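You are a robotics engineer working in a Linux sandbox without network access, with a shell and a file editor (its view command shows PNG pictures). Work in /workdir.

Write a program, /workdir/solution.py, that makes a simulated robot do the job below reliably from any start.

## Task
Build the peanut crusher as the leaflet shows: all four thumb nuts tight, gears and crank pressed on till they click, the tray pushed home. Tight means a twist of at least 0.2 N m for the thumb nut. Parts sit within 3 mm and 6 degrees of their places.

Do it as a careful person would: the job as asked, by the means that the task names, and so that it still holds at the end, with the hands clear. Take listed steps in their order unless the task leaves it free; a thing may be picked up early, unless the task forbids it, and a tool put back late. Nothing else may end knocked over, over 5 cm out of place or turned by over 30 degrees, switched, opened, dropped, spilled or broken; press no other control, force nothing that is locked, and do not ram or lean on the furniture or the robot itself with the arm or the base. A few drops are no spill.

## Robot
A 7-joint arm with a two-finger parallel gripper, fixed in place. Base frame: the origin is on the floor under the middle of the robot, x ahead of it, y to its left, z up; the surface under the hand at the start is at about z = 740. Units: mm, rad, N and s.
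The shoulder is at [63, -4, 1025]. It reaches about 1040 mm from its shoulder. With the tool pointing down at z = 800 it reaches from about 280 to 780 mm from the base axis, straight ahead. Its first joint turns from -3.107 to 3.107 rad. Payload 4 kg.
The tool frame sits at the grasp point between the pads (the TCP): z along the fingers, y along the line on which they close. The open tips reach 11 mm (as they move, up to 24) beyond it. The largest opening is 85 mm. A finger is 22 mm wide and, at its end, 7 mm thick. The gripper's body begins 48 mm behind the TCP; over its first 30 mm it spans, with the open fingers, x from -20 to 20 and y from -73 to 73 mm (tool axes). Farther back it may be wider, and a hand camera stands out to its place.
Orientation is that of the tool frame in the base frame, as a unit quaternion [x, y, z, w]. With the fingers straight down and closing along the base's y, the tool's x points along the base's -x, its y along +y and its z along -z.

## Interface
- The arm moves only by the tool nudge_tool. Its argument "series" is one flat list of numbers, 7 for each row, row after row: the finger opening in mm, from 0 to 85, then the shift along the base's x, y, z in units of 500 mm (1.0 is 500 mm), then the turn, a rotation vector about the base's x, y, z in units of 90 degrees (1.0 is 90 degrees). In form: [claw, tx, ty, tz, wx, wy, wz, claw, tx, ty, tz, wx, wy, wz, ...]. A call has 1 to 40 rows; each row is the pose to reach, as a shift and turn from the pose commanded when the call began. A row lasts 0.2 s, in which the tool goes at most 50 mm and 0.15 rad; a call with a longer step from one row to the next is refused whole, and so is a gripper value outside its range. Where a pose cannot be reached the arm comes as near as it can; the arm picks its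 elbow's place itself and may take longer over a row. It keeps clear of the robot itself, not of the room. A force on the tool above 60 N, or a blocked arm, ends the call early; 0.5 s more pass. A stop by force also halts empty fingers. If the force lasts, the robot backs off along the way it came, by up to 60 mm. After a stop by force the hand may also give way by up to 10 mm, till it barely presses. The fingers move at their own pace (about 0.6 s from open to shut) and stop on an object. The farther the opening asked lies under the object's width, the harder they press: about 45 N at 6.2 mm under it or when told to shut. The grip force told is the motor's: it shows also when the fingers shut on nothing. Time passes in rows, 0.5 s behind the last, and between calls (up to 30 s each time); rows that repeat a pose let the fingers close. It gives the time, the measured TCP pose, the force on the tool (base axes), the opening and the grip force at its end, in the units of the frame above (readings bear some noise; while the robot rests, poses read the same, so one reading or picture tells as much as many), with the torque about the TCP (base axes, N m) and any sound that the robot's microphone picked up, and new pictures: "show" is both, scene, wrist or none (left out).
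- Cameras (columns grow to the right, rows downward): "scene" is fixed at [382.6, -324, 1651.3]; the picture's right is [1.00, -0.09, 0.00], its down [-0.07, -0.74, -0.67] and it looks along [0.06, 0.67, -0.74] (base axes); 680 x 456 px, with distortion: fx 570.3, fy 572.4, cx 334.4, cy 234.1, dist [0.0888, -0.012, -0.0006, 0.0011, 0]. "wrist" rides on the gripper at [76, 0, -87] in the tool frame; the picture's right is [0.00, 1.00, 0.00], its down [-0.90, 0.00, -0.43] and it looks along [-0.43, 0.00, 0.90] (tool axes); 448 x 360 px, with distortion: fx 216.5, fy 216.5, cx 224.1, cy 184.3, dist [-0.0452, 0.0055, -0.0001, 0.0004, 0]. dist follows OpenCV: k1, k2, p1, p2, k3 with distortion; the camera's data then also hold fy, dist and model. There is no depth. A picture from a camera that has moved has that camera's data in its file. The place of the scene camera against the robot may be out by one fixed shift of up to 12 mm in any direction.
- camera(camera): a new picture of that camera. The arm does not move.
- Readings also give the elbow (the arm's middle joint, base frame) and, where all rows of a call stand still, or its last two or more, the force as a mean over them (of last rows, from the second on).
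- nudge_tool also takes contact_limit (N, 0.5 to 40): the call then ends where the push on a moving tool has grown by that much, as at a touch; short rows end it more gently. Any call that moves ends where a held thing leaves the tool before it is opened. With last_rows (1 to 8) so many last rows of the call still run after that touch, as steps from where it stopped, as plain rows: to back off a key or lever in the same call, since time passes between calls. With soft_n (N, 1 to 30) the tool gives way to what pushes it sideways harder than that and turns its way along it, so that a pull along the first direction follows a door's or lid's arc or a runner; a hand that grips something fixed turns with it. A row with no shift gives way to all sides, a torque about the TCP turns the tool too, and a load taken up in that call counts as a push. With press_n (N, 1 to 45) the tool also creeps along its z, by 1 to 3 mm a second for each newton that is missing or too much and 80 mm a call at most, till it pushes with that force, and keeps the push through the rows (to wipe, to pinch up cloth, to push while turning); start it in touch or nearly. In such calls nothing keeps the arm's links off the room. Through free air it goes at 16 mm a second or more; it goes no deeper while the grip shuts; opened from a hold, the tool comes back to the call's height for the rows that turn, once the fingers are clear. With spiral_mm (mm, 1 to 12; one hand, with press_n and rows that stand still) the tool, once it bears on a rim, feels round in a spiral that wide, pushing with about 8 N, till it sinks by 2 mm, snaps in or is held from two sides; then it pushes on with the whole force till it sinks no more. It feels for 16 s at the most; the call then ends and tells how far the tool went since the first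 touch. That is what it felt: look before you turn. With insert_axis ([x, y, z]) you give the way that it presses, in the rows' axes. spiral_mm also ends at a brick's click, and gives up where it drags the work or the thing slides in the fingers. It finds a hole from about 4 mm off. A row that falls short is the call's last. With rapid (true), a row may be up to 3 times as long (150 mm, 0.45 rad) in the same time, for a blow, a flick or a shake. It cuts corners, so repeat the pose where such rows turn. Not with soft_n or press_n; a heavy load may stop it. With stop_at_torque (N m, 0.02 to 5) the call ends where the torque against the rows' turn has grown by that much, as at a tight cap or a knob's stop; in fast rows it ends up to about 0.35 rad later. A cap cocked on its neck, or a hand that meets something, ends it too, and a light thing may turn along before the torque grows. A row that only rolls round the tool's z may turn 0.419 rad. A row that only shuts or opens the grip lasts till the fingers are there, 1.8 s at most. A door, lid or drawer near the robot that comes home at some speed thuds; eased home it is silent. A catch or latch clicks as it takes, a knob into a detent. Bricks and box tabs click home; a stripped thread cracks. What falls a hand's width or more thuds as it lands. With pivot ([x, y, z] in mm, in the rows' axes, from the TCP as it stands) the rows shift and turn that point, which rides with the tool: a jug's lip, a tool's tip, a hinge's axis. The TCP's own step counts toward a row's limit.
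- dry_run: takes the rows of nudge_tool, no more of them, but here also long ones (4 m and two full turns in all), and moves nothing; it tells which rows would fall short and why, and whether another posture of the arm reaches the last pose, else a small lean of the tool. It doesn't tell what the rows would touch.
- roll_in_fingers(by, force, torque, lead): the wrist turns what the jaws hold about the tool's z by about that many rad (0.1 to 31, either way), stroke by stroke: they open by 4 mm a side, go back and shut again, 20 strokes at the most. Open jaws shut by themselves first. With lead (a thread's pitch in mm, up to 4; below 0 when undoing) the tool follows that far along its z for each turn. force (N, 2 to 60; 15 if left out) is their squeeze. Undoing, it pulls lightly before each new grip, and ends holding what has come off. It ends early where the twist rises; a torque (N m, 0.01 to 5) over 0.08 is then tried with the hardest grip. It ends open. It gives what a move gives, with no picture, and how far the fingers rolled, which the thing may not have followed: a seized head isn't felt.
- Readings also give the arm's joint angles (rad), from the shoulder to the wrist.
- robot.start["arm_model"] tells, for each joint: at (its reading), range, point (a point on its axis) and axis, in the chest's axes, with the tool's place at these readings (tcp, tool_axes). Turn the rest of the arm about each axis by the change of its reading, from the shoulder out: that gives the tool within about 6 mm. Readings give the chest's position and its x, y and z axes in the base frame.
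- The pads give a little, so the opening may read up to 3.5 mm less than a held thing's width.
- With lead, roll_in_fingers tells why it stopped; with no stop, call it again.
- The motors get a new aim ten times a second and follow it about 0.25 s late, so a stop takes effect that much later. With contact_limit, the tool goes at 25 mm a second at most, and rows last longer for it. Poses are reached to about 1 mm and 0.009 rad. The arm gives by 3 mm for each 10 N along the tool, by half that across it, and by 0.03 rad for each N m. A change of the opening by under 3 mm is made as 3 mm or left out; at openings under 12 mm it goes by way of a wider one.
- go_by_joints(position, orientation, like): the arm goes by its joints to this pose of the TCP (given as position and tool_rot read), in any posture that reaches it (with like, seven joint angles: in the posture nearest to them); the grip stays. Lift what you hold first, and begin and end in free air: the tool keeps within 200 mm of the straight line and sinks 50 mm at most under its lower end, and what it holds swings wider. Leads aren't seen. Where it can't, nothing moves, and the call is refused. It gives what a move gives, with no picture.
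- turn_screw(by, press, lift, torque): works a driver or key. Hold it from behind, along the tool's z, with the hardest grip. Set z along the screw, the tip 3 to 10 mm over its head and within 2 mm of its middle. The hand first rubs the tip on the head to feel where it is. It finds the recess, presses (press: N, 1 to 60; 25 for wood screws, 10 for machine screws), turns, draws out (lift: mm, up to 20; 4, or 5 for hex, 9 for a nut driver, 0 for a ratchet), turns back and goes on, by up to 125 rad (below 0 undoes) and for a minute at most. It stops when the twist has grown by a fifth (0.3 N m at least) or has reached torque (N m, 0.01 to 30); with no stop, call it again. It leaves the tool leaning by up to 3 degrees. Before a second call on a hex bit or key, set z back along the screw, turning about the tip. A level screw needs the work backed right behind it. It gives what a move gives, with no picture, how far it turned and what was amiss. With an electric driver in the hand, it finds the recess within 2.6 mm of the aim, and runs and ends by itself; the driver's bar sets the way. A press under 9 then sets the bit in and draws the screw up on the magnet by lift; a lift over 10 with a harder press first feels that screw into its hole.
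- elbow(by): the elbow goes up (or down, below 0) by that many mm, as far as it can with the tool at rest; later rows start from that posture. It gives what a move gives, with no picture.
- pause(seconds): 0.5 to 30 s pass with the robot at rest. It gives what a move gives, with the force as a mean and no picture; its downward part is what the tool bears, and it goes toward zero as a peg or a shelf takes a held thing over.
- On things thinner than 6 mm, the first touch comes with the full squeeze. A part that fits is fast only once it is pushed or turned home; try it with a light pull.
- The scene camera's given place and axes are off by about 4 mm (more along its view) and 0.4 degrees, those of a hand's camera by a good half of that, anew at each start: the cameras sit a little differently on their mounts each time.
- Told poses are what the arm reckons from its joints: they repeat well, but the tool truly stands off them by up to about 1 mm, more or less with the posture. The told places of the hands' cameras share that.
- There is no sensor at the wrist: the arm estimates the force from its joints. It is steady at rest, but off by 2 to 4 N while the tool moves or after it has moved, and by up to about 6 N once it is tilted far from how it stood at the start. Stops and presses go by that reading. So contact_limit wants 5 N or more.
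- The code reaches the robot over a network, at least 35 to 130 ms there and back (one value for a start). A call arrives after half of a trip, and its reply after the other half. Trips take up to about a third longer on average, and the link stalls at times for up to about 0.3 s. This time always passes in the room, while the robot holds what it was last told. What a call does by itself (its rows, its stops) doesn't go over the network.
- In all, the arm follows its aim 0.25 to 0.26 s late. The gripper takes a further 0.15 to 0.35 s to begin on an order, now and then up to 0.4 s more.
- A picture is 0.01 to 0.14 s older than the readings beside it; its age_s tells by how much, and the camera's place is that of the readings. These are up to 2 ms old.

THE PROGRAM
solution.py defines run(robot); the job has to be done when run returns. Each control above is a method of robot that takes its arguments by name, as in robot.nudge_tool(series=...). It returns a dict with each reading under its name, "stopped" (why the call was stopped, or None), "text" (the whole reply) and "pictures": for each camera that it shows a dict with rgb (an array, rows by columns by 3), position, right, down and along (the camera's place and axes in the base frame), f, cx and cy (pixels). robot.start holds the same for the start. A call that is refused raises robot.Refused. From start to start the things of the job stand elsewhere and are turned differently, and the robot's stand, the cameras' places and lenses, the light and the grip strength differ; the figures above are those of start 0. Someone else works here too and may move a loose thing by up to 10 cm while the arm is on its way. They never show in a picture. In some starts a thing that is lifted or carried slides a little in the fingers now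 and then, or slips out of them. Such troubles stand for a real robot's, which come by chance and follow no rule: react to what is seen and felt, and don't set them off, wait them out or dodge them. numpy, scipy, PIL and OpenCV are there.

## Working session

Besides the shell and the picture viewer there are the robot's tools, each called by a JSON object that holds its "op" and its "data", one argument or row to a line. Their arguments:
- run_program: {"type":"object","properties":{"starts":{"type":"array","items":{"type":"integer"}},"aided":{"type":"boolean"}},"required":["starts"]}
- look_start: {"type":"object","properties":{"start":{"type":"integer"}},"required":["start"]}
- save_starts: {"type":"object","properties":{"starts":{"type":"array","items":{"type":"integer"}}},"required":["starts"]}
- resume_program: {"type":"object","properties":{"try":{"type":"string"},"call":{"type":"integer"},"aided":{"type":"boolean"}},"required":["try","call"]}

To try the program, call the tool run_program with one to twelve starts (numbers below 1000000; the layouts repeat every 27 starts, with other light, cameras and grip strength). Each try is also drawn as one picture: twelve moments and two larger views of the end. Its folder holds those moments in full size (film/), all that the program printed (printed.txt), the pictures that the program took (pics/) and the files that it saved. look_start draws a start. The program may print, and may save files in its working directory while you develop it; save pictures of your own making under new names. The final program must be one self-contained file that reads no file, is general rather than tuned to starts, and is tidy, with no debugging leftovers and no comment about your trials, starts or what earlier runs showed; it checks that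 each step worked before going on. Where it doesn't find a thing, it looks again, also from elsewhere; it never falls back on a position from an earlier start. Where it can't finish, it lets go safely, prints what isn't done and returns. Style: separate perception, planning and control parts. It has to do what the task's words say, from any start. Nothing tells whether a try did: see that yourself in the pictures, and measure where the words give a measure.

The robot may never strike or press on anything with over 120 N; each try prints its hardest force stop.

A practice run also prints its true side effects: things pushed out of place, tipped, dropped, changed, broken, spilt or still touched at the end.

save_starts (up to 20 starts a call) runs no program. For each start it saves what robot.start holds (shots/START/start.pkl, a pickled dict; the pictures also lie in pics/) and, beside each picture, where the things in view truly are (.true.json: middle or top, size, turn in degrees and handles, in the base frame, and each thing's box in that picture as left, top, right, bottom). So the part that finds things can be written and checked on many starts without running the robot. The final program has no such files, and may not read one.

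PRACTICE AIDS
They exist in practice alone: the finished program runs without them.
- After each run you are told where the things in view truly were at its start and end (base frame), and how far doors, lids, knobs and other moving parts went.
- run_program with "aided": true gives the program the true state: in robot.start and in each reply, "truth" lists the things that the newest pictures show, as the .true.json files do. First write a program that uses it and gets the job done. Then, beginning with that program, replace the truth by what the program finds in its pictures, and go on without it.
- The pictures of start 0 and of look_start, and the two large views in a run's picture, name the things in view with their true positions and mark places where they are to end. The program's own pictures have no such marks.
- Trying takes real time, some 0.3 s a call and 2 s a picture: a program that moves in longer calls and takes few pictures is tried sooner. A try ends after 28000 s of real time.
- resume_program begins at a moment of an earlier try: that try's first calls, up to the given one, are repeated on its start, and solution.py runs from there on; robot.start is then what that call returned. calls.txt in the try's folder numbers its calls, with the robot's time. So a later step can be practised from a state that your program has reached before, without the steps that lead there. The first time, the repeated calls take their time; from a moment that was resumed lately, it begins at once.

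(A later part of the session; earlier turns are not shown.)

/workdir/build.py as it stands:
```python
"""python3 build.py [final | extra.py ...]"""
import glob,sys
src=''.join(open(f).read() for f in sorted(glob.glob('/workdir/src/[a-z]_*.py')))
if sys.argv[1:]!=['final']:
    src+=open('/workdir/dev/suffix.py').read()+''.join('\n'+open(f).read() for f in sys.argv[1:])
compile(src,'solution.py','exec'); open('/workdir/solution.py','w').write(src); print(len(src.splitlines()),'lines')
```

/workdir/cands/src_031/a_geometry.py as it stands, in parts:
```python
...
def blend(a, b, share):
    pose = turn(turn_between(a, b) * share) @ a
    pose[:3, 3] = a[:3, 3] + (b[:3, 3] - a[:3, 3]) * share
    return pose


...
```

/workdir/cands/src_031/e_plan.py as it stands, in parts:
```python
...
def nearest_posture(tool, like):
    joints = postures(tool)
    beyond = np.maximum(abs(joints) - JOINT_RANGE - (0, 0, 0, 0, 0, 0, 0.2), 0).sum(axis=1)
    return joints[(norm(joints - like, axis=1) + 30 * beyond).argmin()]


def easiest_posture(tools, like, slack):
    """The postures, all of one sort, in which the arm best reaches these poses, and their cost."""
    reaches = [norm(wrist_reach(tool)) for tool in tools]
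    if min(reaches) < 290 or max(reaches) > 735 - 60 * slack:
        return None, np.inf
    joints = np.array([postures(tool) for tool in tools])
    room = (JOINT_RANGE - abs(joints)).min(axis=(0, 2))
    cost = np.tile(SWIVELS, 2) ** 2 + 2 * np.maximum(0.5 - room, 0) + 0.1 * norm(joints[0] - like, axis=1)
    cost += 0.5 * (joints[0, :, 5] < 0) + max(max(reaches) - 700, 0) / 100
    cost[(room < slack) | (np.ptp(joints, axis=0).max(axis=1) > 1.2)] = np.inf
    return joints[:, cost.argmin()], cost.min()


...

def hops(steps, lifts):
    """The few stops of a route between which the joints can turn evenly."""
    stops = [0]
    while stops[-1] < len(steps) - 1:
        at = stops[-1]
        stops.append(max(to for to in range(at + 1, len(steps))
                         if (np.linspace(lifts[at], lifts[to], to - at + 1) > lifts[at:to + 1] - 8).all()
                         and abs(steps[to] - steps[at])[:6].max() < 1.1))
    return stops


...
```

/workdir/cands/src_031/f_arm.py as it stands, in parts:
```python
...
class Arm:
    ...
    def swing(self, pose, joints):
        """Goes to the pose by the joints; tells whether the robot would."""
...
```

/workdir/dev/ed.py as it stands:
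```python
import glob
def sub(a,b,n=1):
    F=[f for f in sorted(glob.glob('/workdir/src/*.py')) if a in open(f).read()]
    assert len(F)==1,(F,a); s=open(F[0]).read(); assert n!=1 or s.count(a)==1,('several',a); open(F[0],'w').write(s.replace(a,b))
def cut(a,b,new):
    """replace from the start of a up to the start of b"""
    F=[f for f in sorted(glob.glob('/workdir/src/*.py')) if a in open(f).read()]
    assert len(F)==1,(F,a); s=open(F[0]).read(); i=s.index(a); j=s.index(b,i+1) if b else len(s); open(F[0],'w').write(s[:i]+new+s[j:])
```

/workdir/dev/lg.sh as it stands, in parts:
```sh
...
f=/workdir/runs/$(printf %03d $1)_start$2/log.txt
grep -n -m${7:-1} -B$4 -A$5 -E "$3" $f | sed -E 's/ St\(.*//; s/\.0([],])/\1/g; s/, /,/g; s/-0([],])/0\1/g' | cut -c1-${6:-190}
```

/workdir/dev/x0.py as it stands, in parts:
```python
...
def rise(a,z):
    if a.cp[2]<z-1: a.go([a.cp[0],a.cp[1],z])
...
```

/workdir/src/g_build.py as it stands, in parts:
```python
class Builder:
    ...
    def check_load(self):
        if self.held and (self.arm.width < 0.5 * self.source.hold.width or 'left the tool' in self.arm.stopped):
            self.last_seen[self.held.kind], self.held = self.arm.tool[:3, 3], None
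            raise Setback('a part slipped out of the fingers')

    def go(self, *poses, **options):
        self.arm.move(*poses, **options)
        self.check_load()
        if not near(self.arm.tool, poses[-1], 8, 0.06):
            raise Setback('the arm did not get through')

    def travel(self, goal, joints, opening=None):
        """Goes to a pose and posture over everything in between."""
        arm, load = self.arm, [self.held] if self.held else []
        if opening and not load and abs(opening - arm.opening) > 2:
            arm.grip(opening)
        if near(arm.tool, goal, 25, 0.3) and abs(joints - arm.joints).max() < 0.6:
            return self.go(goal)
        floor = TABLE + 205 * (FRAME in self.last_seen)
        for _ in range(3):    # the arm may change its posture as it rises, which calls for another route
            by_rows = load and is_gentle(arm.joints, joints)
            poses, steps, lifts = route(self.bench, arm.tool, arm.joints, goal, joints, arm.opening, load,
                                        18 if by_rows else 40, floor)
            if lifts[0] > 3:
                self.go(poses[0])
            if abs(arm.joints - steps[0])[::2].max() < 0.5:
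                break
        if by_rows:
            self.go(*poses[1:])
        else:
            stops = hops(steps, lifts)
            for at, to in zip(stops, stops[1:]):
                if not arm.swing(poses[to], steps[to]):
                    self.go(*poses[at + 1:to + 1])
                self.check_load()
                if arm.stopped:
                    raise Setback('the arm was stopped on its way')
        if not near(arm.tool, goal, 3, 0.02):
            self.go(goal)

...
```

```bash
cd /workdir/dev; sed -E 's/\.0([],])/\1/g; s/, /,/g; s/ St\(.*//' ../runs/034_start166/log.txt | grep -vE "view|approach|close_on|take" | cut -c1-190 | head -90
```

```text
> fit catch tray [0,3.2,12.5,0,0,0]
   #1 t1521 2r o30 d[-0.6,0.1,-0.1] err[-0.5,0.4,0.1]  p[453.8,-167.4,848.4] F[2.2,-2.1,-0.2] w29.9 q[-0.5,0.4,0,2.3,-1.3,0.2,-1.4]
   < sight [563.7,-173.8,739.8,-92.3,-0,-0] (0.9s) q 0.63 moved [-0,-0.4,-0.2] TRUE [551,-175,760] yaw -93.0 err [0.7,1.6,-0.2]
   #3 t1524 3r o30 d[16.9,-2.4,-36.5] err[-0.6,-0.4,0.1]  p[470.5,-170.5,811.9] F[-0.2,-1.2,-1] w29.9 q[-0.6,0.5,-0.1,2.2,-1.8,0.2,-0.9]
   #4 t1526 5r o30 d[12.8,-0.4,-27.2] err[-0.1,-0.1,0.3] {'contact_limit': 10} p[483.7,-170.7,784.9] F[0.1,-2.6,0.5] w29.9 q[-0.5,0.6,0,2.2,-2,0.2,-0.7]
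   #5 t1528 4r o4 d[0,0,0] err[-0.1,-0.1,0.3]  p[483.7,-170.7,785] F[0.5,-3.2,1.4] w12.0 q[-0.5,0.6,0,2.2,-2,0.2,-0.7]
  #6 t1529 3r o4 d[0,0,29.9] err[-0.1,-0.4,0.2]  p[483.7,-171,814.8] F[1.5,-2.4,-1.6] w12.0 q[-0.8,0.6,-0.4,2.2,-1.8,-0,-0.9]
 > insert
  #7 t1531 5r o4 d[-0.1,-0.3,93.1] err[0.2,0.1,0.4]  p[483.9,-170.9,908.2] F[0.9,-3.1,-2] w12.0 q[-1.3,0.6,-1.1,2.1,-2.2,-0.5,-0.4]
  #8 t1534 JOINTS err[0.1,0.3,0.1] dq0.74  p[587.6,-16.7,1048.9] F[1,-2.6,-1.7] w12.0 q[-1.1,0.7,-1.6,1.8,-2.1,-0.8,0.4]
  REFUSED go_by_joints it found no way there; nothing moved
  #9 t1537 11r o4 d[-44.3,201.9,0.9] err[-0.4,0.4,-0.4]  p[542.8,185.4,1049.4] F[3,-2.3,-1.7] w12.0 q[-0.8,0.9,-1.8,1.8,-2,-1,1.3]
  REFUSED go_by_joints it found no way there; nothing moved
  #10 t1541 19r o4 d[-212.7,71.2,-90.4] err[-0.3,-0.3,0.5]  p[330.1,256,959.8] F[0.8,0.1,-2.2] w12.0 q[-0.1,1.1,-1.8,1.9,-2.1,-1.6,2.7]
  REFUSED go_by_joints it found no way there; nothing moved
  #11 t1544 12r o4 d[20.7,-35,67.8] err[-22.3,2.7,-65.9]  p[328.7,223.9,961.3] F[-0.6,-1.7,-1.9] w12.0 q[0.1,1.2,-2,1.9,-2,-2,3.1] SHORT
 ! insert Setback the arm did not get through
! fit Setback the arm did not get through
> put_down
 REFUSED go_by_joints it found no way there; nothing moved
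 #12 t1549 23r o4 d[84.7,-16.5,-19.5] err[-0.2,-0.3,-0.1]  p[413.2,207.1,941.7] F[2.7,-0.2,-0.8] w12.0 q[-0.7,1.1,-1.7,2,-2.2,-1,1.4]
 REFUSED go_by_joints it found no way there; nothing moved
 #13 t1551 7r o4 d[65.1,-65.8,90.1] err[0.2,0.1,0.6]  p[478.6,141.6,1032.5] F[1.9,-2.6,-2] w12.0 q[-0.9,0.9,-1.8,1.8,-2.4,-1,1]
 REFUSED go_by_joints it found no way there; nothing moved
 #14 t1554 13r o4 d[37,-232,-6.4] err[0.2,-0,0.1]  p[515.6,-90.5,1025.7] F[2.3,-0.6,-2.4] w12.0 q[-1.4,0.6,-1.5,1.9,-2.6,-0.8,0.2]
 REFUSED go_by_joints it found no way there; nothing moved
 #15 t1556 6r o4 d[-31.7,-80.2,-115.6] err[-0.2,0.4,0.1]  p[483.6,-170.2,910.1] F[1.3,-1.6,-1.8] w12.0 q[-1.3,0.5,-1,2.1,-2.4,-0.4,-0.3]
 #16 t1557 5r o4 d[0,-0.1,-95.4] err[0.1,0.1,-0.3]  p[483.9,-170.5,814.3] F[1.2,-1.4,-2.2] w12.0 q[-0.8,0.6,-0.4,2.2,-2.1,-0,-0.5]
 < track_grip [-50.7,0.1,78.4,-90.2,-0,151.4] (0.1s) q 0.51 slid [2.82,0.09,3.54] [-0,3.6,-0.2]
 #18 t1560 9r o4 d[-2,0.2,-34.2] err[0.7,-0.6,4.5] {'contact_limit': 6} p[482.5,-171,784.9] F[0.4,-2.3,0.6] w12.0 q[-0.5,0.6,0.1,2.3,-2.3,0.4,-0.4] STOP stopped in row 9: the force on the to
 #19 t1562 4r o30 d[0,0,0] err[0,0,0]  p[482.5,-171,784.9] F[0.8,-2.5,-0.2] w29.9 q[-0.5,0.6,0.1,2.3,-2.3,0.4,-0.4]
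 #20 t1563 5r o30 d[-34.1,1.4,61.1] err[0.3,-0.5,-0.1]  p[448.7,-170.1,845.9] F[0.8,-1.9,-1.1] w29.9 q[-0.8,0.4,-0.2,2.3,-2,0.2,-0.7]
> fit catch tray [0,3.2,12.5,0,0,0]
   #21 t1566 JOINTS err[0,-0,0.3] dq0.03  p[455.2,-170.3,848.4] F[1.4,-1.7,-1.4] w29.9 q[-0.5,0.4,0,2.3,-1.2,0.2,-1.4]
   < sight [564.6,-173.6,739.7,-91.3,-0,-0] (0.8s) q 0.66 moved [-0.1,0.9,-0] TRUE [552,-175,760] yaw -93.0 err [0.6,1.7,-0.3]
   #23 t1568 3r o30 d[16.7,-1.2,-36.4] err[-0,0.4,0]  p[471.9,-171.1,811.8] F[0.2,-1.3,-0.8] w29.9 q[-0.7,0.5,-0.2,2.2,-1.7,0.1,-0.9]
   #24 t1570 5r o30 d[12.7,-0.4,-27.2] err[0.5,-0,-0.1] {'contact_limit': 10} p[485.1,-171.8,784.5] F[0.8,-2.2,-0.7] w29.9 q[-0.5,0.6,0,2.2,-2,0.2,-0.7]
   #25 t1572 4r o4 d[0,0,0] err[0.2,-0.3,0.1]  p[484.9,-172.1,784.7] F[1.8,-2.7,0] w12.0 q[-0.5,0.6,0,2.2,-2,0.2,-0.7]
  #26 t1574 3r o4 d[-0.1,0.1,30] err[-0.2,-0.1,-0.4]  p[484.4,-171.9,814.2] F[0.6,-1.7,-2.2] w12.0 q[-0.9,0.6,-0.5,2.2,-1.7,-0.1,-0.9]
 > insert
  #27 t1575 3r o4 d[-0.1,-0.1,49] err[-0.1,-0.1,-0.2]  p[484.3,-172,863.4] F[0.6,-3.4,-2] w12.0 q[-1.2,0.6,-0.9,2.1,-2.1,-0.4,-0.6]
  REFUSED go_by_joints it found no way there; nothing moved
  #28 t1577 8r o4 d[33.7,88.5,170.1] err[-0.1,0.5,-0.1]  p[518,-82.9,1033.6] F[0.7,-2.3,-2.1] w12.0 q[-1.4,0.7,-1.6,1.8,-2.4,-0.9,0.2]
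  REFUSED go_by_joints it found no way there; nothing moved
  #29 t1580 11r o4 d[-20.2,169.5,18.2] err[0.1,-0.4,0.4]  p[498,85.8,1052.2] F[2.1,-3.1,-1.6] w12.0 q[-1,0.8,-1.8,1.8,-2.3,-1.2,0.9]
  REFUSED go_by_joints it found no way there; nothing moved
  #30 t1585 21r o4 d[-165.1,115.7,-32.6] err[-0.1,-0.3,-0.1]  p[332.8,201.5,1019.2] F[1.1,-0.7,-0.8] w12.0 q[-0.2,1,-2,1.8,-2.3,-1.8,2.5]
  REFUSED go_by_joints it found no way there; nothing moved
  #31 t1587 12r o4 d[12.2,11.6,18.1] err[-14.2,-11.4,-9.5]  p[330.8,201.9,1027.9] F[-0.2,-2.5,-1.1] w12.0 q[0,1,-2,1.8,-2.2,-2.1,3.1] SHORT
 ! insert Setback the arm did not get through
! fit Setback the arm did not get through
> put_down
 REFUSED go_by_joints it found no way there; nothing moved
 #32 t1592 24r o4 d[114.8,-1.2,-61.2] err[0.6,-1.1,-0.1]  p[446.2,199.6,966.6] F[1.6,-0.4,-1.6] w12.0 q[-0.8,1.1,-1.7,1.9,-2.3,-0.9,1.4]
 REFUSED go_by_joints it found no way there; nothing moved
 #33 t1594 4r o4 d[32.2,-31.9,51.2] err[0.4,-0.2,0.3]  p[478.4,168.4,1018.2] F[1.7,-1.1,-2.3] w12.0 q[-0.9,1,-1.7,1.9,-2.4,-0.9,1.2]
 REFUSED go_by_joints it found no way there; nothing moved
 #34 t1596 5r o4 d[32.6,-52,19.6] err[-0.4,0.2,0.7]  p[510.2,116.8,1038.3] F[2,-1,-1.6] w12.0 q[-1,0.9,-1.7,1.8,-2.5,-0.9,0.9]
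 REFUSED go_by_joints it found no way there; nothing moved
 #35 t1598 11r o4 d[14,-201.9,-14] err[0.4,-0.8,0.2]  p[524.9,-86.1,1023.9] F[1.2,-1.5,-2] w12.0 q[-1.4,0.6,-1.4,1.9,-2.6,-0.7,0.3]
 REFUSED go_by_joints it found no way there; nothing moved
 #36 t1600 7r o4 d[-40,-86.3,-124.5] err[-0.2,0.5,0.2]  p[484.4,-171.3,899.4] F[1.6,-1.3,-1.8] w12.0 q[-1.2,0.5,-0.9,2.1,-2.5,-0.4,-0.2]
 #37 t1602 4r o4 d[0,-0.1,-84.7] err[0.3,-0.1,0]  p[484.9,-171.9,814.6] F[0.6,-2.8,-0.6] w12.0 q[-0.8,0.6,-0.4,2.2,-2.3,-0,-0.4]
 < track_grip [-54.8,0.1,75.1,-90.1,0.2,155.5] (0.1s) q 0.55 slid [-1.6,0.06,0.72] [0.2,-0.5,-0.1]
 #39 t1604 9r o4 d[-1.1,-0.1,-33.2] err[0.6,-0.3,3.2] {'contact_limit': 6} p[484.2,-172.2,784.6] F[2,-2.1,1.1] w12.0 q[-0.7,0.6,-0.2,2.2,-2.3,0.1,-0.3] STOP stopped in row 9: the force on th
 #40 t1606 4r o30 d[0,0,0] err[0,-0.1,0]  p[484.2,-172.3,784.6] F[2,-2.6,0.3] w29.9 q[-0.7,0.6,-0.2,2.2,-2.3,0.1,-0.3]
 #41 t1608 5r o30 d[-29.4,0.4,63.5] err[0,0,-0]  p[454.8,-171.8,848.1] F[2,-2.5,-1.5] w29.9 q[-1.1,0.5,-0.7,2.2,-2.3,-0.1,-0.3]
> fit catch tray [0,3.2,12.5,0,0,0]
   #42 t1612 JOINTS err[-0.1,-0.1,0.8] dq0.02  p[455.7,-171.5,848.8] F[1.8,-2.8,-0.9] w29.9 q[-0.5,0.4,0,2.3,-1.2,0.2,-1.5]
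   < sight [564.2,-171.7,739.6,-89.4,0,-0] (0.8s) q 0.61 moved [-1.1,1.8,-0.1] TRUE [551,-174,760] yaw -91.0 err [1.2,2.2,-0.4]
   #44 t1614 3r o30 d[15.8,-1.2,-36.5] err[0.3,0,-0.6]  p[471.9,-172.6,811.1] F[0.8,-1.7,0.4] w29.9 q[-0.8,0.6,-0.3,2.2,-1.5,0.1,-1.1]
   #45 t1616 5r o30 d[12.6,0.1,-27.1] err[-0.1,-0.2,-0] {'contact_limit': 10} p[484.1,-172.7,784.5] F[-0.1,-2.2,-1.2] w29.9 q[-0.6,0.6,-0,2.2,-1.9,0.2,-0.7]
   #46 t1617 4r o4 d[0,0,0] err[0.1,0.4,0.3]  p[484.3,-172.1,784.8] F[0.8,-2,0] w12.0 q[-0.6,0.6,-0.1,2.2,-1.9,0.2,-0.7]
  #47 t1619 3r o4 d[0,-0,29.9] err[-0.4,-0.2,-0.4]  p[483.8,-172.7,814.1] F[1.4,-1,-0.9] w12.0 q[-0.6,0.6,-0.1,2.2,-1.4,0.2,-1.2]
 > insert
  #48 t1620 5r o4 d[-0.4,-0.2,113.7] err[-0.1,-0.5,0.3]  p[483.7,-173.2,928.4] F[0,-2,-1.6] w12.0 q[-0.2,0.3,0.4,2.1,-0.7,0.6,-2]
  #49 t1622 2r o4 d[-0.1,-0.4,9] err[-0.2,0.1,0]  p[483.5,-173.1,937.2] F[0.7,-2.4,-1.8] w12.0 q[-0.2,0.3,0.4,2.1,-0.7,0.6,-2]
  #50 t1624 JOINTS err[0.7,0.3,0.5] dq0.43  p[474.6,-106.1,1057.3] F[0.7,-1.7,-1.4] w12.0 q[0.4,0.1,0.9,1.8,-0.3,1.1,-2]
  #51 t1627 JOINTS err[0.1,-0.5,0.6] dq0.68  p[438.4,-14.7,1082.4] F[1.8,-1.9,-2] w12.0 q[-0.1,0.1,0,1.6,-0,1.3,-1.4]
  REFUSED go_by_joints it found no way there; nothing moved
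  #52 t1631 17r o4 d[-51.5,102.1,-32.7] err[0.5,0,-0.2]  p[387.3,87.8,1049] F[-0.3,-2.4,-1.4] w12.0 q[0.2,0.2,-0.3,1.7,0.3,1.4,-0.2]
  #53 t1634 16r o4 d[-29.5,115.1,-18.1] err[-0.7,0,-0.3]  p[356.7,202.9,1030.8] F[0.1,-3.3,-0.7] w12.0 q[0.4,0.2,-0.7,1.8,0.6,1.4,0.9]
  #54 t1638 JOINTS err[0.8,0.2,0.2] dq0.59  p[351.8,221.4,1027.6] F[-0.1,-3.3,-2.8] w12.0 q[1.3,0.2,0.3,1.8,0.4,1.2,1.3]
  #55 t1640 9r o4 d[-0.2,-0,-223.1] err[-0.1,-0.8,0]  p[350.9,220.4,804.4] F[-0.6,-1.6,-1.5] w12.0 q[1.3,0.6,0.4,2.1,0.4,0.5,1.1]
   < track_grip [-50.8,0,77.7,-90.1,0.1,151.2] (0.1s) q 0.48 slid [2.58,0.01,3.04] [0.1,3.8,-0.1]
   < track_frame [516.8,73.9,740,-131.6,-0,0] (0.9s) q 0.00 TRUE [517,74,805] yaw -132.0 err [-0.2,-0.1,0.5]
  < aim
  #57 t1643 2r o4 d[10.7,-9.2,-2] err[0.2,0.1,0.1]  p[361.8,211.9,802.4] F[0.8,-1.7,-1.3] w12.0 q[1.3,0.7,0.4,2.1,0.5,0.5,1]
  #58 t1647 18r o4 d[50.8,-45.1,-3.3] err[-0,0.5,-0.1] {'contact_limit': 8} p[412.4,167.2,799] F[-1,-2.1,-0.5] w12.0 q[1.2,0.7,0.5,2.2,0.6,0.4,1.1]
  #59 t1651 17r o4 d[47.8,-42.6,-3.1] err[-1.4,1.4,0.2] {'contact_limit': 8} p[458.8,125.7,796.2] F[-3.4,1,-1.1] w12.0 q[1,0.7,0.5,2.1,0.6,0.3,1.2]
```

```bash
cd /workdir/dev && python3 - <<'EOF'
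from ed import *
sub('''            if lifts[0] > 3:
                self.go(poses[0])
            if abs(arm.joints - steps[0])[::2].max() < 0.5:
''','''            if lifts[0] > 3:
                self.rise(poses[0])
            if abs(arm.joints - steps[0])[::2].max() < 0.5:
''')
sub('''    def travel(self, goal, joints, opening=None):''','''    def rise(self, pose):
        """Goes up to a pose; by the joints where the wrist, if led, might flip over."""
        joints = posture_past_straight(self.arm.tool, self.arm.joints, pose)
        if joints is None or not self.arm.swing(pose, joints):
            self.go(pose)
        self.check_load()

    def travel(self, goal, joints, opening=None):''')
sub('''def hops(steps, lifts):''','''def posture_past_straight(start, joints, goal):
    """The posture to aim for if the wrist would come nearly straight on a line to the goal, else None."""
    bends = [nearest_posture(blend(start, goal, share), joints)[5] for share in np.linspace(0, 1, 5)]
    if min(abs(bend) for bend in [joints[5], *bends]) > 0.3 or bends[-1] > bends[0] > 0 and abs(joints[4]) < 0.7:
        return None
    found = easiest_posture([goal], joints, 0.05)[0]
    return None if found is None else found[0]


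def hops(steps, lifts):''')
EOF
cd .. && python3 build.py dev/x_resume.py
```

```text
2307 lines
```

{"op": "resume_program", "data": {
  "try": "033_start166",
  "call": 418,
  "aided": true
}}

```text
start 166: the program ran to its end; ended at 1571 s after 27 calls; force stops 0; side effects: none; picture: runs/035_start166/film.png
truly, at the start (base frame, mm): crusher frame middle [445.0, 39.0, 805.0], turned 38.0 degrees; bearing block middle [287.0, -106.0, 752.0], turned -179.0 degrees; bearing block middle [463.0, 494.0, 752.0], turned 118.0 degrees; bearing block middle [364.0, 376.0, 752.0], turned -88.0 degrees; bearing block middle [398.0, 456.0, 752.0], turned -89.0 degrees; long silver roller middle [407.0, 254.0, 765.0], turned -172.0 degrees; short black roller middle [477.0, 272.0, 765.0], turned -172.0 degrees; clamp bar middle [483.0, 393.0, 751.0], turned -96.0 degrees; clamp bar middle [593.0, 166.0, 751.0], turned 9.0 degrees; hopper middle [566.0, -270.0, 780.0], turned -82.0 degrees; catch tray middle [507.0, -134.0, 760.0], turned -94.0 degrees; thumb nut middle [533.0, 509.0, 747.0], turned -148.0 degrees; thumb nut middle [717.0, 235.0, 747.0], turned 137.0 degrees; thumb nut middle [312.0, 314.0, 747.0], turned 161.0 degrees; thumb nut middle [618.0, 405.0, 747.0], turned -15.0 degrees; small white gear middle [408.0, -245.0, 746.0], turned -60.0 degrees
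truly, at the end (base frame, mm): crusher frame middle [517.0, 74.0, 805.0], turned -132.0 degrees; bearing block middle [537.0, 124.0, 840.0], turned -132.0 degrees; bearing block middle [470.0, 48.0, 840.0], turned -132.0 degrees; long silver roller middle [494.0, 75.0, 841.0], turned 138.0 degrees; short black roller middle [527.0, 56.0, 841.0], turned 138.0 degrees; clamp bar middle [484.0, 37.0, 863.0], turned -132.0 degrees; clamp bar middle [550.0, 112.0, 863.0], turned 49.0 degrees; hopper middle [517.0, 73.0, 901.0], turned 48.0 degrees; catch tray middle [510.0, 79.0, 772.0], turned -132.0 degrees; thumb nut middle [587.0, 79.0, 871.0], turned 152.0 degrees; thumb nut middle [515.0, 143.0, 871.0], turned 123.0 degrees; thumb nut middle [520.0, 4.0, 871.0], turned 93.0 degrees; thumb nut middle [448.0, 68.0, 871.0], turned -62.0 degrees; small white gear middle [457.0, 34.0, 841.0], turned 138.0 degrees; large blue gear middle [485.0, 9.0, 841.0], turned -42.0 degrees; crank middle [434.0, 8.0, 813.0], turned 137.0 degrees
The peanut crusher is built.
```

```bash
cd /workdir/dev; sed -E 's/\.0([],])/\1/g; s/, /,/g; s/ St\(.*//' ../runs/035_start166/log.txt | grep -vE "view|approach|close_on|take" | cut -c1-190 | head -50
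```

```text
> fit catch tray [0,3.2,12.5,0,0,0]
   #1 t1521 2r o30 d[-0.6,-0,-0.2] err[-0.4,0.2,0.3]  p[453.9,-167.6,848.6] F[2.7,-2.6,-0.6] w29.9 q[-0.5,0.4,0,2.3,-1.3,0.2,-1.4]
   < sight [564.2,-174,739.8,-92.4,-0,0] (0.8s) q 0.64 moved [0.4,-0.5,-0.2] TRUE [551,-175,760] yaw -93.0 err [1.2,1.5,-0.2]
   #3 t1524 3r o30 d[17.4,-2.3,-36.5] err[-0.8,0.3,-0.1]  p[470.8,-169.7,811.7] F[0.7,-1.6,-0.7] w29.9 q[-0.6,0.5,-0.1,2.2,-1.8,0.2,-0.9]
   #4 t1526 5r o30 d[12.8,-0.6,-27.2] err[-0.4,-0.6,0.4] {'contact_limit': 10} p[483.9,-171.2,785] F[0.2,-2.7,0.2] w29.9 q[-0.4,0.6,0.1,2.2,-2,0.3,-0.7]
   #5 t1527 4r o4 d[0,0,0] err[-0.4,-0.5,0.3]  p[483.8,-171.2,785] F[0.4,-3.1,0.5] w12.0 q[-0.4,0.6,0.1,2.2,-2,0.3,-0.7]
  #6 t1529 3r o4 d[0.1,0.2,29.9] err[0,0.4,-0]  p[484.3,-170.2,814.6] F[1,-2,-1.6] w12.0 q[-0.7,0.6,-0.2,2.2,-1.6,0.1,-1.1]
 > insert
  REFUSED go_by_joints it found no way there; nothing moved
  #7 t1531 5r o4 d[0,0.3,103] err[-0.3,-0.7,-0.4]  p[484,-170.9,917.2] F[1.2,-3.1,-2.4] w12.0 q[-0.2,0.3,0.4,2.1,-0.8,0.5,-2]
  #8 t1532 2r o4 d[-0.2,-0.6,14.8] err[-0.5,-0.1,0.2]  p[483.5,-171,932.5] F[1.6,-1.7,-3.1] w12.0 q[-0.1,0.3,0.5,2.1,-0.7,0.5,-2]
  #9 t1534 JOINTS err[-0.2,-0.4,0.9] dq0.45  p[475.1,-103.5,1054.4] F[0.6,-1,-2.5] w12.0 q[0.6,0.1,1.1,1.8,-0.3,1,-2]
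  #10 t1538 JOINTS err[0.6,-0,0.7] dq0.70  p[442.2,-12.7,1081.9] F[1.7,-2,-2.9] w12.0 q[-0.1,0.1,-0,1.6,-0,1.3,-1.5]
  REFUSED go_by_joints it found no way there; nothing moved
  #11 t1542 17r o4 d[-56,100.4,-33.7] err[-0.1,0.1,-0.1]  p[385.6,87.8,1047.6] F[0.5,-2.6,-0.8] w12.0 q[0.1,0.2,-0.3,1.7,0.3,1.4,-0.3]
  #12 t1546 16r o4 d[-25.8,103,-14.3] err[0.2,-0.1,-0]  p[360.1,190.6,1033.4] F[1.1,-3.2,0.2] w12.0 q[0.4,0.2,-0.7,1.8,0.5,1.4,0.8]
  #13 t1549 JOINTS err[0.2,-0,-0] dq0.58  p[351.2,221.2,1027.7] F[0.4,-2.2,-1.4] w12.0 q[1.3,0.2,0.3,1.8,0.4,1.2,1.3]
  #14 t1551 9r o4 d[-0,0,-223.4] err[0.5,-0.1,0]  p[351.5,221.1,804.4] F[-0.7,-2.4,-2.1] w12.0 q[1.3,0.6,0.4,2.1,0.4,0.5,1.1]
   < track_grip [-55.8,0.2,74,-90,-0,156.1] (0.1s) q 0.57 slid [-2.06,0.17,-1.01] [-0,-1.1,-0]
   < track_frame [516.8,73.9,740,-131.6,-0,0] (0.8s) q 0.00 TRUE [517,74,805] yaw -132.0 err [-0.2,-0.1,0.5]
  < aim
  #16 t1554 3r o4 d[11.1,-10,-0.7] err[-0.1,0.2,0.2]  p[362.1,211.4,803.8] F[-1.2,-1.8,-2.3] w12.0 q[1.2,0.6,0.4,2.1,0.5,0.5,1.1]
  #17 t1558 18r o4 d[49.3,-43.8,-3.2] err[-0.2,0,-0.3] {'contact_limit': 8} p[411.3,167.4,800.2] F[0.3,-1.9,-1.3] w12.0 q[1,0.6,0.4,2.2,0.5,0.4,1.2]
  #18 t1562 18r o4 d[49.3,-43.8,-3.1] err[-1.4,0.9,1.2] {'contact_limit': 8} p[459.4,124.5,798.5] F[-5.4,-0.4,0.3] w12.0 q[0.9,0.6,0.4,2.1,0.6,0.4,1.3]
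  #19 t1565 4r o30 d[0,0,0] err[0.1,0,0.2]  p[459.5,124.5,798.7] F[-1.3,-2,-0.8] w29.9 q[0.9,0.6,0.4,2.1,0.6,0.4,1.3]
  #20 t1566 5r o30 d[-21.1,18.9,64.1] err[1.4,-0.5,-0.7]  p[439.7,142.9,862] F[0.3,-2.6,-2] w29.9 q[0.9,0.5,0.3,2.1,0.5,0.6,1.4]
 > confirm catch tray@[520.2,70.7,753.8,-131.6,-0.1,0.2]
  < track_frame [517.9,72.9,740,-132.3,-0,-0] (1.5s) q 0.59 TRUE [517,74,805] yaw -132.0 err [0.9,-1.1,0.5]
> retire
 #22 t1570 7r o30 d[0,0,158] err[0.1,-0.7,-0.4]  p[439.8,142.2,1019.6] F[0.3,-1.7,-1.9] w29.9 q[0.8,0.2,0.2,1.8,0.4,1.1,1.6]
END cpu 5.678410721
```

```bash
cd /workdir/dev && python3 - <<'EOF'
from ed import *
sub("                self.rise(poses[0])","                self.go(poses[0])")
cut("    def rise(self, pose):","    def travel(self","")
cut("def posture_past_straight(","def hops(","")
sub('''    cost += 0.5 * (joints[0, :, 5] < 0) + max(max(reaches) - 700, 0) / 100
''','''    cost += 0.5 * (joints[0, :, 5] < 0) + max(max(reaches) - 700, 0) / 100 + 4 * flip_risk(joints).max(axis=0)
''')
sub('''def easiest_posture(''','''def flip_risk(joints):
    """How near the wrist comes to being straight, where it may flip over, when the tool is raised."""
    twist, bend = joints[..., 4], joints[..., 5]
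    return np.maximum(0.45 - abs(bend * np.sin(twist)), 0) * (np.sign(bend) * np.cos(twist) < 0.7)


def easiest_posture(''')
EOF
cd .. && python3 build.py dev/x_resume.py
```

```text
2297 lines
```

{"op": "resume_program", "data": {
  "try": "033_start166",
  "call": 418,
  "aided": true
}}

```text
start 166: the program ran to its end; ended at 1569 s after 24 calls; force stops 0; side effects: none; picture: runs/036_start166/film.png
truly, at the start (base frame, mm): crusher frame middle [445.0, 39.0, 805.0], turned 38.0 degrees; bearing block middle [287.0, -106.0, 752.0], turned -179.0 degrees; bearing block middle [463.0, 494.0, 752.0], turned 118.0 degrees; bearing block middle [364.0, 376.0, 752.0], turned -88.0 degrees; bearing block middle [398.0, 456.0, 752.0], turned -89.0 degrees; long silver roller middle [407.0, 254.0, 765.0], turned -172.0 degrees; short black roller middle [477.0, 272.0, 765.0], turned -172.0 degrees; clamp bar middle [483.0, 393.0, 751.0], turned -96.0 degrees; clamp bar middle [593.0, 166.0, 751.0], turned 9.0 degrees; hopper middle [566.0, -270.0, 780.0], turned -82.0 degrees; catch tray middle [507.0, -134.0, 760.0], turned -94.0 degrees; thumb nut middle [533.0, 509.0, 747.0], turned -148.0 degrees; thumb nut middle [717.0, 235.0, 747.0], turned 137.0 degrees; thumb nut middle [312.0, 314.0, 747.0], turned 161.0 degrees; thumb nut middle [618.0, 405.0, 747.0], turned -15.0 degrees; small white gear middle [408.0, -245.0, 746.0], turned -60.0 degrees
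truly, at the end (base frame, mm): crusher frame middle [517.0, 74.0, 805.0], turned -132.0 degrees; bearing block middle [537.0, 124.0, 840.0], turned -132.0 degrees; bearing block middle [470.0, 48.0, 840.0], turned -132.0 degrees; long silver roller middle [494.0, 75.0, 841.0], turned 138.0 degrees; short black roller middle [527.0, 56.0, 841.0], turned 138.0 degrees; clamp bar middle [484.0, 37.0, 863.0], turned -132.0 degrees; clamp bar middle [550.0, 112.0, 863.0], turned 49.0 degrees; hopper middle [517.0, 73.0, 901.0], turned 48.0 degrees; catch tray middle [510.0, 80.0, 772.0], turned -132.0 degrees; thumb nut middle [587.0, 79.0, 871.0], turned 152.0 degrees; thumb nut middle [515.0, 143.0, 871.0], turned 123.0 degrees; thumb nut middle [520.0, 4.0, 871.0], turned 93.0 degrees; thumb nut middle [448.0, 68.0, 871.0], turned -62.0 degrees; small white gear middle [457.0, 34.0, 841.0], turned 138.0 degrees; large blue gear middle [485.0, 9.0, 841.0], turned -42.0 degrees; crank middle [434.0, 8.0, 813.0], turned 137.0 degrees
The peanut crusher is built.
```

```bash
cd /workdir/dev; sed -E 's/\.0([],])/\1/g; s/, /,/g' ../runs/036_start166/log.txt | grep -vE "view|close_on|take" | cut -c1-250 | head -50
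```

```text
> fit catch tray [0,3.2,12.5,0,0,0]
   #1 t1521 2r o30 d[-0.6,-0,-0.2] err[-0.4,0.2,0.3]  p[453.9,-167.6,848.6] F[2.7,-2.6,-0.6] w29.9 q[-0.5,0.4,0,2.3,-1.3,0.2,-1.4]
   < sight [564.2,-174,739.8,-92.4,-0,0] (0.9s) q 0.64 moved [0.4,-0.5,-0.2] TRUE [551,-175,760] yaw -93.0 err [1.2,1.5,-0.2]
  < approach Move(catch tray@[564.2,-174,739.8,-92.4,-0,0] St([484.3,-170.6,784.6,177.6,25,-180] q[-0.2,0.6,0.5,2.2,-1.6,0.4,-1.1] o30 c1.5 b[]) St([459.4,124.9,797.4,138.4,25,180] q[0.7,0.6,-0.4,2.1,1,0.8,0.5] o30 c1.5 b[])) (0.9s) 
   #3 t1524 3r o30 d[17.4,-2.3,-36.5] err[-1,-0.6,-0.2]  p[470.6,-170.6,811.6] F[0.5,-1,-1.1] w29.9 q[-0.6,0.5,-0.1,2.2,-1.7,0.2,-0.9]
   #4 t1526 5r o30 d[12.9,-0.4,-27.1] err[-0.4,0.1,0.3] {'contact_limit': 10} p[483.9,-170.5,784.9] F[0,-2.9,0] w29.9 q[-0.5,0.6,0.1,2.2,-2,0.3,-0.7]
   #5 t1527 4r o4 d[0,0,0] err[-0.2,0.2,0.3]  p[484,-170.4,785] F[0.6,-3.2,0.6] w12.0 q[-0.5,0.6,0.1,2.2,-2,0.3,-0.8]
  #6 t1528 3r o4 d[0.1,-0,29.9] err[0.3,-0.5,0.5]  p[484.6,-171.1,815.1] F[0.7,-1.9,-2.8] w12.0 q[-0.7,0.6,-0.3,2.2,-1.7,0.1,-1]
 > insert St([459.4,124.9,797.4,138.4,25,180] q[0.7,0.6,-0.4,2.1,1,0.8,0.5] o30 c1.5 b[]) [0,3.2,12.5,0,0,0]
  #7 t1531 5r o4 d[0.3,-0.4,107.1] err[-0.1,0,0.2]  p[484.5,-171.1,922] F[1.6,-2.7,-1.8] w12.0 q[-0.1,0.3,0.5,2.1,-0.8,0.5,-2]
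  #8 t1532 3r o4 d[-0.1,0,41.2] err[0.1,-0.4,0.3]  p[484.6,-171.5,963.3] F[0.5,-2.2,-2.6] w12.0 q[-0,0.2,0.6,2,-0.6,0.6,-2.1]
  #9 t1534 JOINTS err[-0.1,0.6,0.4] dq0.46  p[471.3,-101,1055.1] F[1.7,-2.2,-1.4] w12.0 q[0.4,0.1,0.9,1.8,-0.3,1,-2.1]
  #10 t1537 JOINTS err[-0.1,-0.2,-0.2] dq0.72  p[418,-2.1,1076.7] F[1,-1.8,-3] w12.0 q[-0.1,0.1,-0.1,1.7,-0.1,1.4,-1.5]
  #11 t1544 JOINTS err[0.7,0.3,-0.1] dq0.59  p[353.1,144.1,1031.2] F[-1.1,-2.8,-2.4] w12.0 q[0.7,0.2,-0.1,1.8,0.4,1.4,0.7]
  #12 t1547 JOINTS err[-0.1,0.2,-0] dq0.54  p[350.9,221.4,1027.8] F[0.2,-3.9,-2.3] w12.0 q[0.3,0.3,-0.9,1.8,0.7,1.4,1]
  #13 t1549 9r o4 d[0,-0,-223.5] err[0,-0.3,-0.2]  p[351,220.9,804.2] F[0.4,-1.9,-0.8] w12.0 q[0.6,0.7,-0.6,2.1,1.1,0.9,0.4]
   < track_grip [-55.2,0.2,74.6,-89.8,-0.2,156.4] (0.1s) q 0.57 slid [-1.57,0.25,-0.28] [-0.1,-1.4,0.2]
   < track_frame [516.8,73.9,740,-131.6,-0,0] (0.9s) q 0.00 TRUE [517,74,805] yaw -132.0 err [-0.2,-0.1,0.5]
  < aim St([458.9,125.1,798.8,138.6,23.6,-179.7] q[0.7,0.6,-0.4,2.1,1,0.8,0.5] o30 c1.5 b[]) (1.9s) 
  #15 t1552 3r o4 d[11.6,-10.5,0.6] err[-0.2,0,-0.3]  p[362.4,210.7,804.7] F[-0.8,0.3,-2.9] w12.0 q[0.5,0.7,-0.6,2.1,1.1,0.9,0.5]
  #16 t1557 18r o4 d[49.3,-43.8,-3.1] err[0.1,-0.2,0.6] {'contact_limit': 8} p[411.9,166.7,802.4] F[-1.2,-0.4,-0.6] w12.0 q[0.3,0.7,-0.6,2.1,1.2,0.9,0.6]
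  #17 t1561 18r o4 d[49.3,-43.8,-3.3] err[-1.2,1.8,0.5] {'contact_limit': 8} p[459.9,124.9,799.1] F[-5.4,0.5,0.8] w12.0 q[0.2,0.7,-0.6,2.1,1.2,0.8,0.7]
  #18 t1563 4r o30 d[0,0,0] err[-0.1,0,-0.1]  p[459.8,124.9,799] F[-1,-2.2,-1.2] w29.9 q[0.2,0.7,-0.6,2.1,1.2,0.8,0.7]
  #19 t1564 5r o30 d[-21.1,18.9,64] err[1.7,-1.3,0.1]  p[440.5,142.5,863.1] F[2.1,-2.7,-2.1] w29.9 q[0.2,0.6,-0.7,2.1,1,0.9,0.9]
 > confirm catch tray@[520.2,71.3,753.1,-131.7,-0.1,0.2]
  < track_frame [518.1,72.7,740.2,-132.1,-0.1,-0] (1.5s) q 0.61 TRUE [517,74,805] yaw -132.0 err [1.2,-1.2,0.7]
> retire
 #21 t1569 7r o30 d[0,0,156.9] err[-0.4,-0.6,-0.2]  p[440.1,141.9,1019.8] F[0.9,-0.8,-2.6] w29.9 q[0,0.3,-0.8,1.8,0.7,1.2,1.3]
END cpu 5.945339511
```

```bash
cd /workdir; ls; wc -l src/*; cat build.py; cat src/a_geometry.py
```

```text
benches
build.py
cands
dev
dump.py
dump2.py
pics
runs
shots
solution.py
src
start0
   233 src/a_geometry.py
   313 src/b_kit.py
   221 src/c_view.py
   344 src/d_find.py
   488 src/e_plan.py
    93 src/f_arm.py
   495 src/g_build.py
  2187 total
"""python3 build.py [final | extra.py ...]"""
import glob,sys
src=''.join(open(f).read() for f in sorted(glob.glob('/workdir/src/[a-z]_*.py')))
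if sys.argv[1:]!=['final']:
    src+=open('/workdir/dev/suffix.py').read()+''.join('\n'+open(f).read() for f in sys.argv[1:])
compile(src,'solution.py','exec'); open('/workdir/solution.py','w').write(src); print(len(src.splitlines()),'lines')
"""Builds the peanut crusher: blocks, rollers, bars, nuts, gears, crank, hopper and tray.

Lengths are in mm, angles in rad; a pose is a 4 x 4 matrix. The file has five parts: geometry,
the kit's models, perception, planning and control.
"""
from dataclasses import dataclass, replace
from functools import cached_property, lru_cache
from itertools import chain, product

import cv2
import numpy as np
from numpy.linalg import inv, norm
from scipy.ndimage import distance_transform_edt, maximum_filter
from scipy.spatial import ConvexHull
from scipy.spatial.transform import Rotation

# ======================================================================================
# Geometry
# ======================================================================================

TABLE = 740.0
X, Y, Z = np.eye(3)
SAME = np.eye(4)
DEG = np.pi / 180


def unit(v):
    return np.asarray(v, float) / np.maximum(norm(v, axis=-1, keepdims=True), 1e-9)


def wrap(angle):
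    return (angle + np.pi) % (2 * np.pi) - np.pi


def heading(v):
    return np.arctan2(v[1], v[0])


def rigid(rotation=np.eye(3), position=(0, 0, 0)):
    pose = np.eye(4)
    pose[:3, :3], pose[:3, 3] = rotation, position
    return pose


def shift(v):
    return rigid(position=v)


def turn(vector, centre=np.zeros(3)):
    """The turn by a rotation vector about a point."""
    rotation = cv2.Rodrigues(np.asarray(vector, float))[0]
    return rigid(rotation, centre - rotation @ centre)


def turn_between(a, b):
    """The rotation vector that takes the axes of pose a to those of pose b."""
    return Rotation.from_matrix(b[:3, :3] @ a[:3, :3].T).as_rotvec()


def align(a, b, centre=np.zeros(3)):
    """The least turn that takes direction a to direction b."""
    axis = np.cross(a, b)
    square = axis if norm(axis) > 1e-6 else np.cross(a, Y if abs(a[0]) > 0.9 else X)
    return turn(unit(square) * np.arctan2(norm(axis), np.dot(a, b)), centre)


def facing(z, y, position):
    """The pose with these z and y axes."""
    z = unit(z)
    x = unit(np.cross(y, z))
    return rigid(np.column_stack([x, np.cross(z, x), z]), position)


def blend(a, b, share):
    pose = turn(turn_between(a, b) * share) @ a
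    pose[:3, 3] = a[:3, 3] + (b[:3, 3] - a[:3, 3]) * share
    return pose


def apply(pose, points):
    return np.asarray(points) @ pose[:3, :3].T + pose[:3, 3]


def near(a, b, distance, angle):
    return norm(a[:3, 3] - b[:3, 3]) < distance and norm(turn_between(a, b)) < angle


def level(pose):
    """The pose as it would be if it stood flat on the table."""
    return shift((*pose[:2, 3], TABLE)) @ turn(Z * heading(pose[:, 0]))


def spins(axis, count):
    return [turn(axis * 2 * np.pi * k / count) for k in range(count)]


def grid(radius, step):
    """Level offsets that fill a disc."""
    line = np.arange(-int(radius / step), int(radius / step) + 1) * step
    offsets = np.array([(x, y, 0.0) for x in line for y in line])
    return offsets[norm(offsets, axis=1) <= radius + 1e-6]


@dataclass
class Solid:
    """A convex piece: its corners, its straight or round edges, and a cylinder's barrel."""
    corners: np.ndarray
    colour: str = ''
    lines: tuple = ()
    rings: tuple = ()
    barrel: tuple = None

    def placed(self, pose):
        """The solid in another pose, which has to take the axis of a round one to X, Y or Z."""
        rings = [(apply(pose, centre), abs(pose[:3, :3] @ axis).round(), radius) for centre, axis, radius in self.rings]
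        barrel = self.barrel and (*apply(pose, self.barrel[:2]), self.barrel[2])
        return Solid(apply(pose, self.corners), self.colour, [apply(pose, line) for line in self.lines], rings, barrel)


def taper(low, high, z, colour=''):
    """The solid between two level rectangles (x0, x1, y0, y1) at the heights z."""
    corners = np.array([(r[i], r[j], h) for r, h in zip((low, high), z)
                        for j in (2, 3) for i in (0, 1)], float)
    lines = [(corners[k], corners[k + bit]) for k in range(8) for bit in (1, 2, 4) if not k & bit]
    return Solid(corners, colour, lines)


def box(x, y, z, colour=''):
    return taper((*x, *y), (*x, *y), z, colour)


def ring(centre, axis, radius, count):
    """Points on a circle about one of the axes X, Y, Z, and the circle's direction at each."""
    u, v = np.roll(axis, 1), np.roll(axis, 2)
    angles = np.arange(count)[:, None] * 2 * np.pi / count
    outward = np.cos(angles) * u + np.sin(angles) * v
    return np.asarray(centre) + radius * outward, np.cross(axis, outward)


def cylinder(axis, radius, span, colour='', through=(0, 0, 0), sharp=True):
    ends = [np.asarray(through) + axis * s for s in span]
    corners = np.vstack([ring(end, axis, radius, 16)[0] for end in ends])
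    rings = [(end, axis, radius) for end in ends] if sharp else ()
    return Solid(corners, colour, (), rings, (*ends, radius))


class Shape:
    """A union of convex solids; holes are rings (centre, axis, radius), afar is its look from a distance."""

    def __init__(self, solids, holes=(), step=2.0, afar=None):
        self.solids, self.holes, self.step, self.afar = solids, holes, step, afar or self
        self.hulls = [ConvexHull(solid.corners) for solid in solids]
        planes = [np.unique(hull.equations.round(5), axis=0) for hull in self.hulls]
        self.planes = np.vstack(planes)
        self.firsts = np.cumsum([0] + [len(p) for p in planes[:-1]])
        self.corners = np.vstack([solid.corners for solid in solids])
        self.centre, self.half = (self.corners.min(0) + self.corners.max(0)) / 2, np.ptp(self.corners, axis=0) / 2
        self.radius = norm(self.corners - self.centre, axis=1).max()

    def distance(self, points):
        """How far points lie outside; somewhat too little near corners."""
        heights = points @ self.planes[:, :3].T + self.planes[:, 3]
        return np.maximum.reduceat(heights, self.firsts, axis=1).min(axis=1)

    def boxes(self, points, margin):
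        """Which points lie in the shape's bounding box, widened by the margin."""
        return (abs(points - self.centre) < self.half + margin).all(axis=-1)

    def hides(self, points, eye):
        """Which points the shape hides from the eye."""
        sight = eye - points
        nearest = np.clip(((self.centre - points) * sight).sum(1) / (sight ** 2).sum(1), 0, 1)
        hidden = norm(points + nearest[:, None] * sight - self.centre, axis=1) < self.radius
        if hidden.any():
            slopes = sight[hidden] @ self.planes[:, :3].T + 1e-9
            crossings = -(points[hidden] @ self.planes[:, :3].T + self.planes[:, 3] + 0.1) / slopes
            enter = np.maximum.reduceat(np.where(slopes < 0, crossings, 0), self.firsts, axis=1)
            leave = np.minimum.reduceat(np.where(slopes > 0, crossings, 1), self.firsts, axis=1)
            hidden[hidden] = (enter < leave).any(axis=1)
        return hidden

    @cached_property
    def skin(self):
        """Points all over the surface, and the colour at each."""
        spacing, points, colours = 2 * self.step, [], []
        for solid, hull in zip(self.solids, self.hulls):
            patches = [solid.corners]
            for triangle in solid.corners[hull.simplices]:
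                n = int(np.ptp(triangle, axis=0).max() / spacing * 1.5) + 1
                i, j = np.tril_indices(n + 1)
                patches.append(np.column_stack([n - i, i - j, j]) @ triangle / n)
            patch = np.vstack(patches)
            kept = np.unique(np.round(patch / spacing), axis=0, return_index=True)[1]
            points.append(patch[np.union1d(kept, range(len(solid.corners)))])
            colours += [solid.colour] * len(points[-1])
        return np.vstack(points), np.array(colours)

    @cached_property
    def creases(self):
        """Points on the sharp edges, and the edges' directions there."""
        def circle(centre, axis, radius):
            return ring(centre, axis, radius, max(8, int(2 * np.pi * radius / self.step)))

        pieces = [circle(*r) for solid in self.solids for r in solid.rings]
        for a, b in (line for solid in self.solids for line in solid.lines):
            n = max(1, int(norm(b - a) / self.step))
            shares = (np.arange(n)[:, None] + 0.5) / n
            pieces.append((a + shares * (b - a), np.tile(unit(b - a), (n, 1))))
        points, along = (np.vstack(part) for part in zip(*pieces))
        u = unit(np.cross(along, (0.3, 0.5, 0.8)))
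        v = np.cross(along, u)
        buried = np.mean([self.distance(points + 0.4 * (np.cos(a) * u + np.sin(a) * v)) < 0
                          for a in np.arange(36) * 10 * DEG], axis=0)
        sharp = (abs(buried - 0.5) > 0.06) & (buried < 0.9)
        once = np.unique(points[sharp].round(1), axis=0, return_index=True)[1]
        pieces = [(points[sharp][once], along[sharp][once])] + [circle(*h) for h in self.holes]
        return tuple(np.vstack(part) for part in zip(*pieces))

    def outline(self, eye):
        """The sharp edges and the flanks of the round pieces that show from the eye."""
        pieces = [self.creases]
        for a, b, radius in (solid.barrel for solid in self.solids if solid.barrel):
            axis, n = unit(b - a), max(1, int(norm(b - a) / self.step))
            toward = eye - a - axis * np.dot(eye - a, axis)
            lean = min(radius / max(norm(toward), 1e-6), 1.0)
            middle = a + (np.arange(n)[:, None] + 0.5) / n * (b - a) + radius * lean * unit(toward)
            aside = radius * np.sqrt(1 - lean ** 2) * np.cross(axis, unit(toward))
            pieces += [(middle + side * aside, np.tile(axis, (n, 1))) for side in (1, -1)]
        points, along = (np.vstack(part) for part in zip(*pieces))
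        shown = ~self.hides(points, eye)
        return points[shown], along[shown]
```

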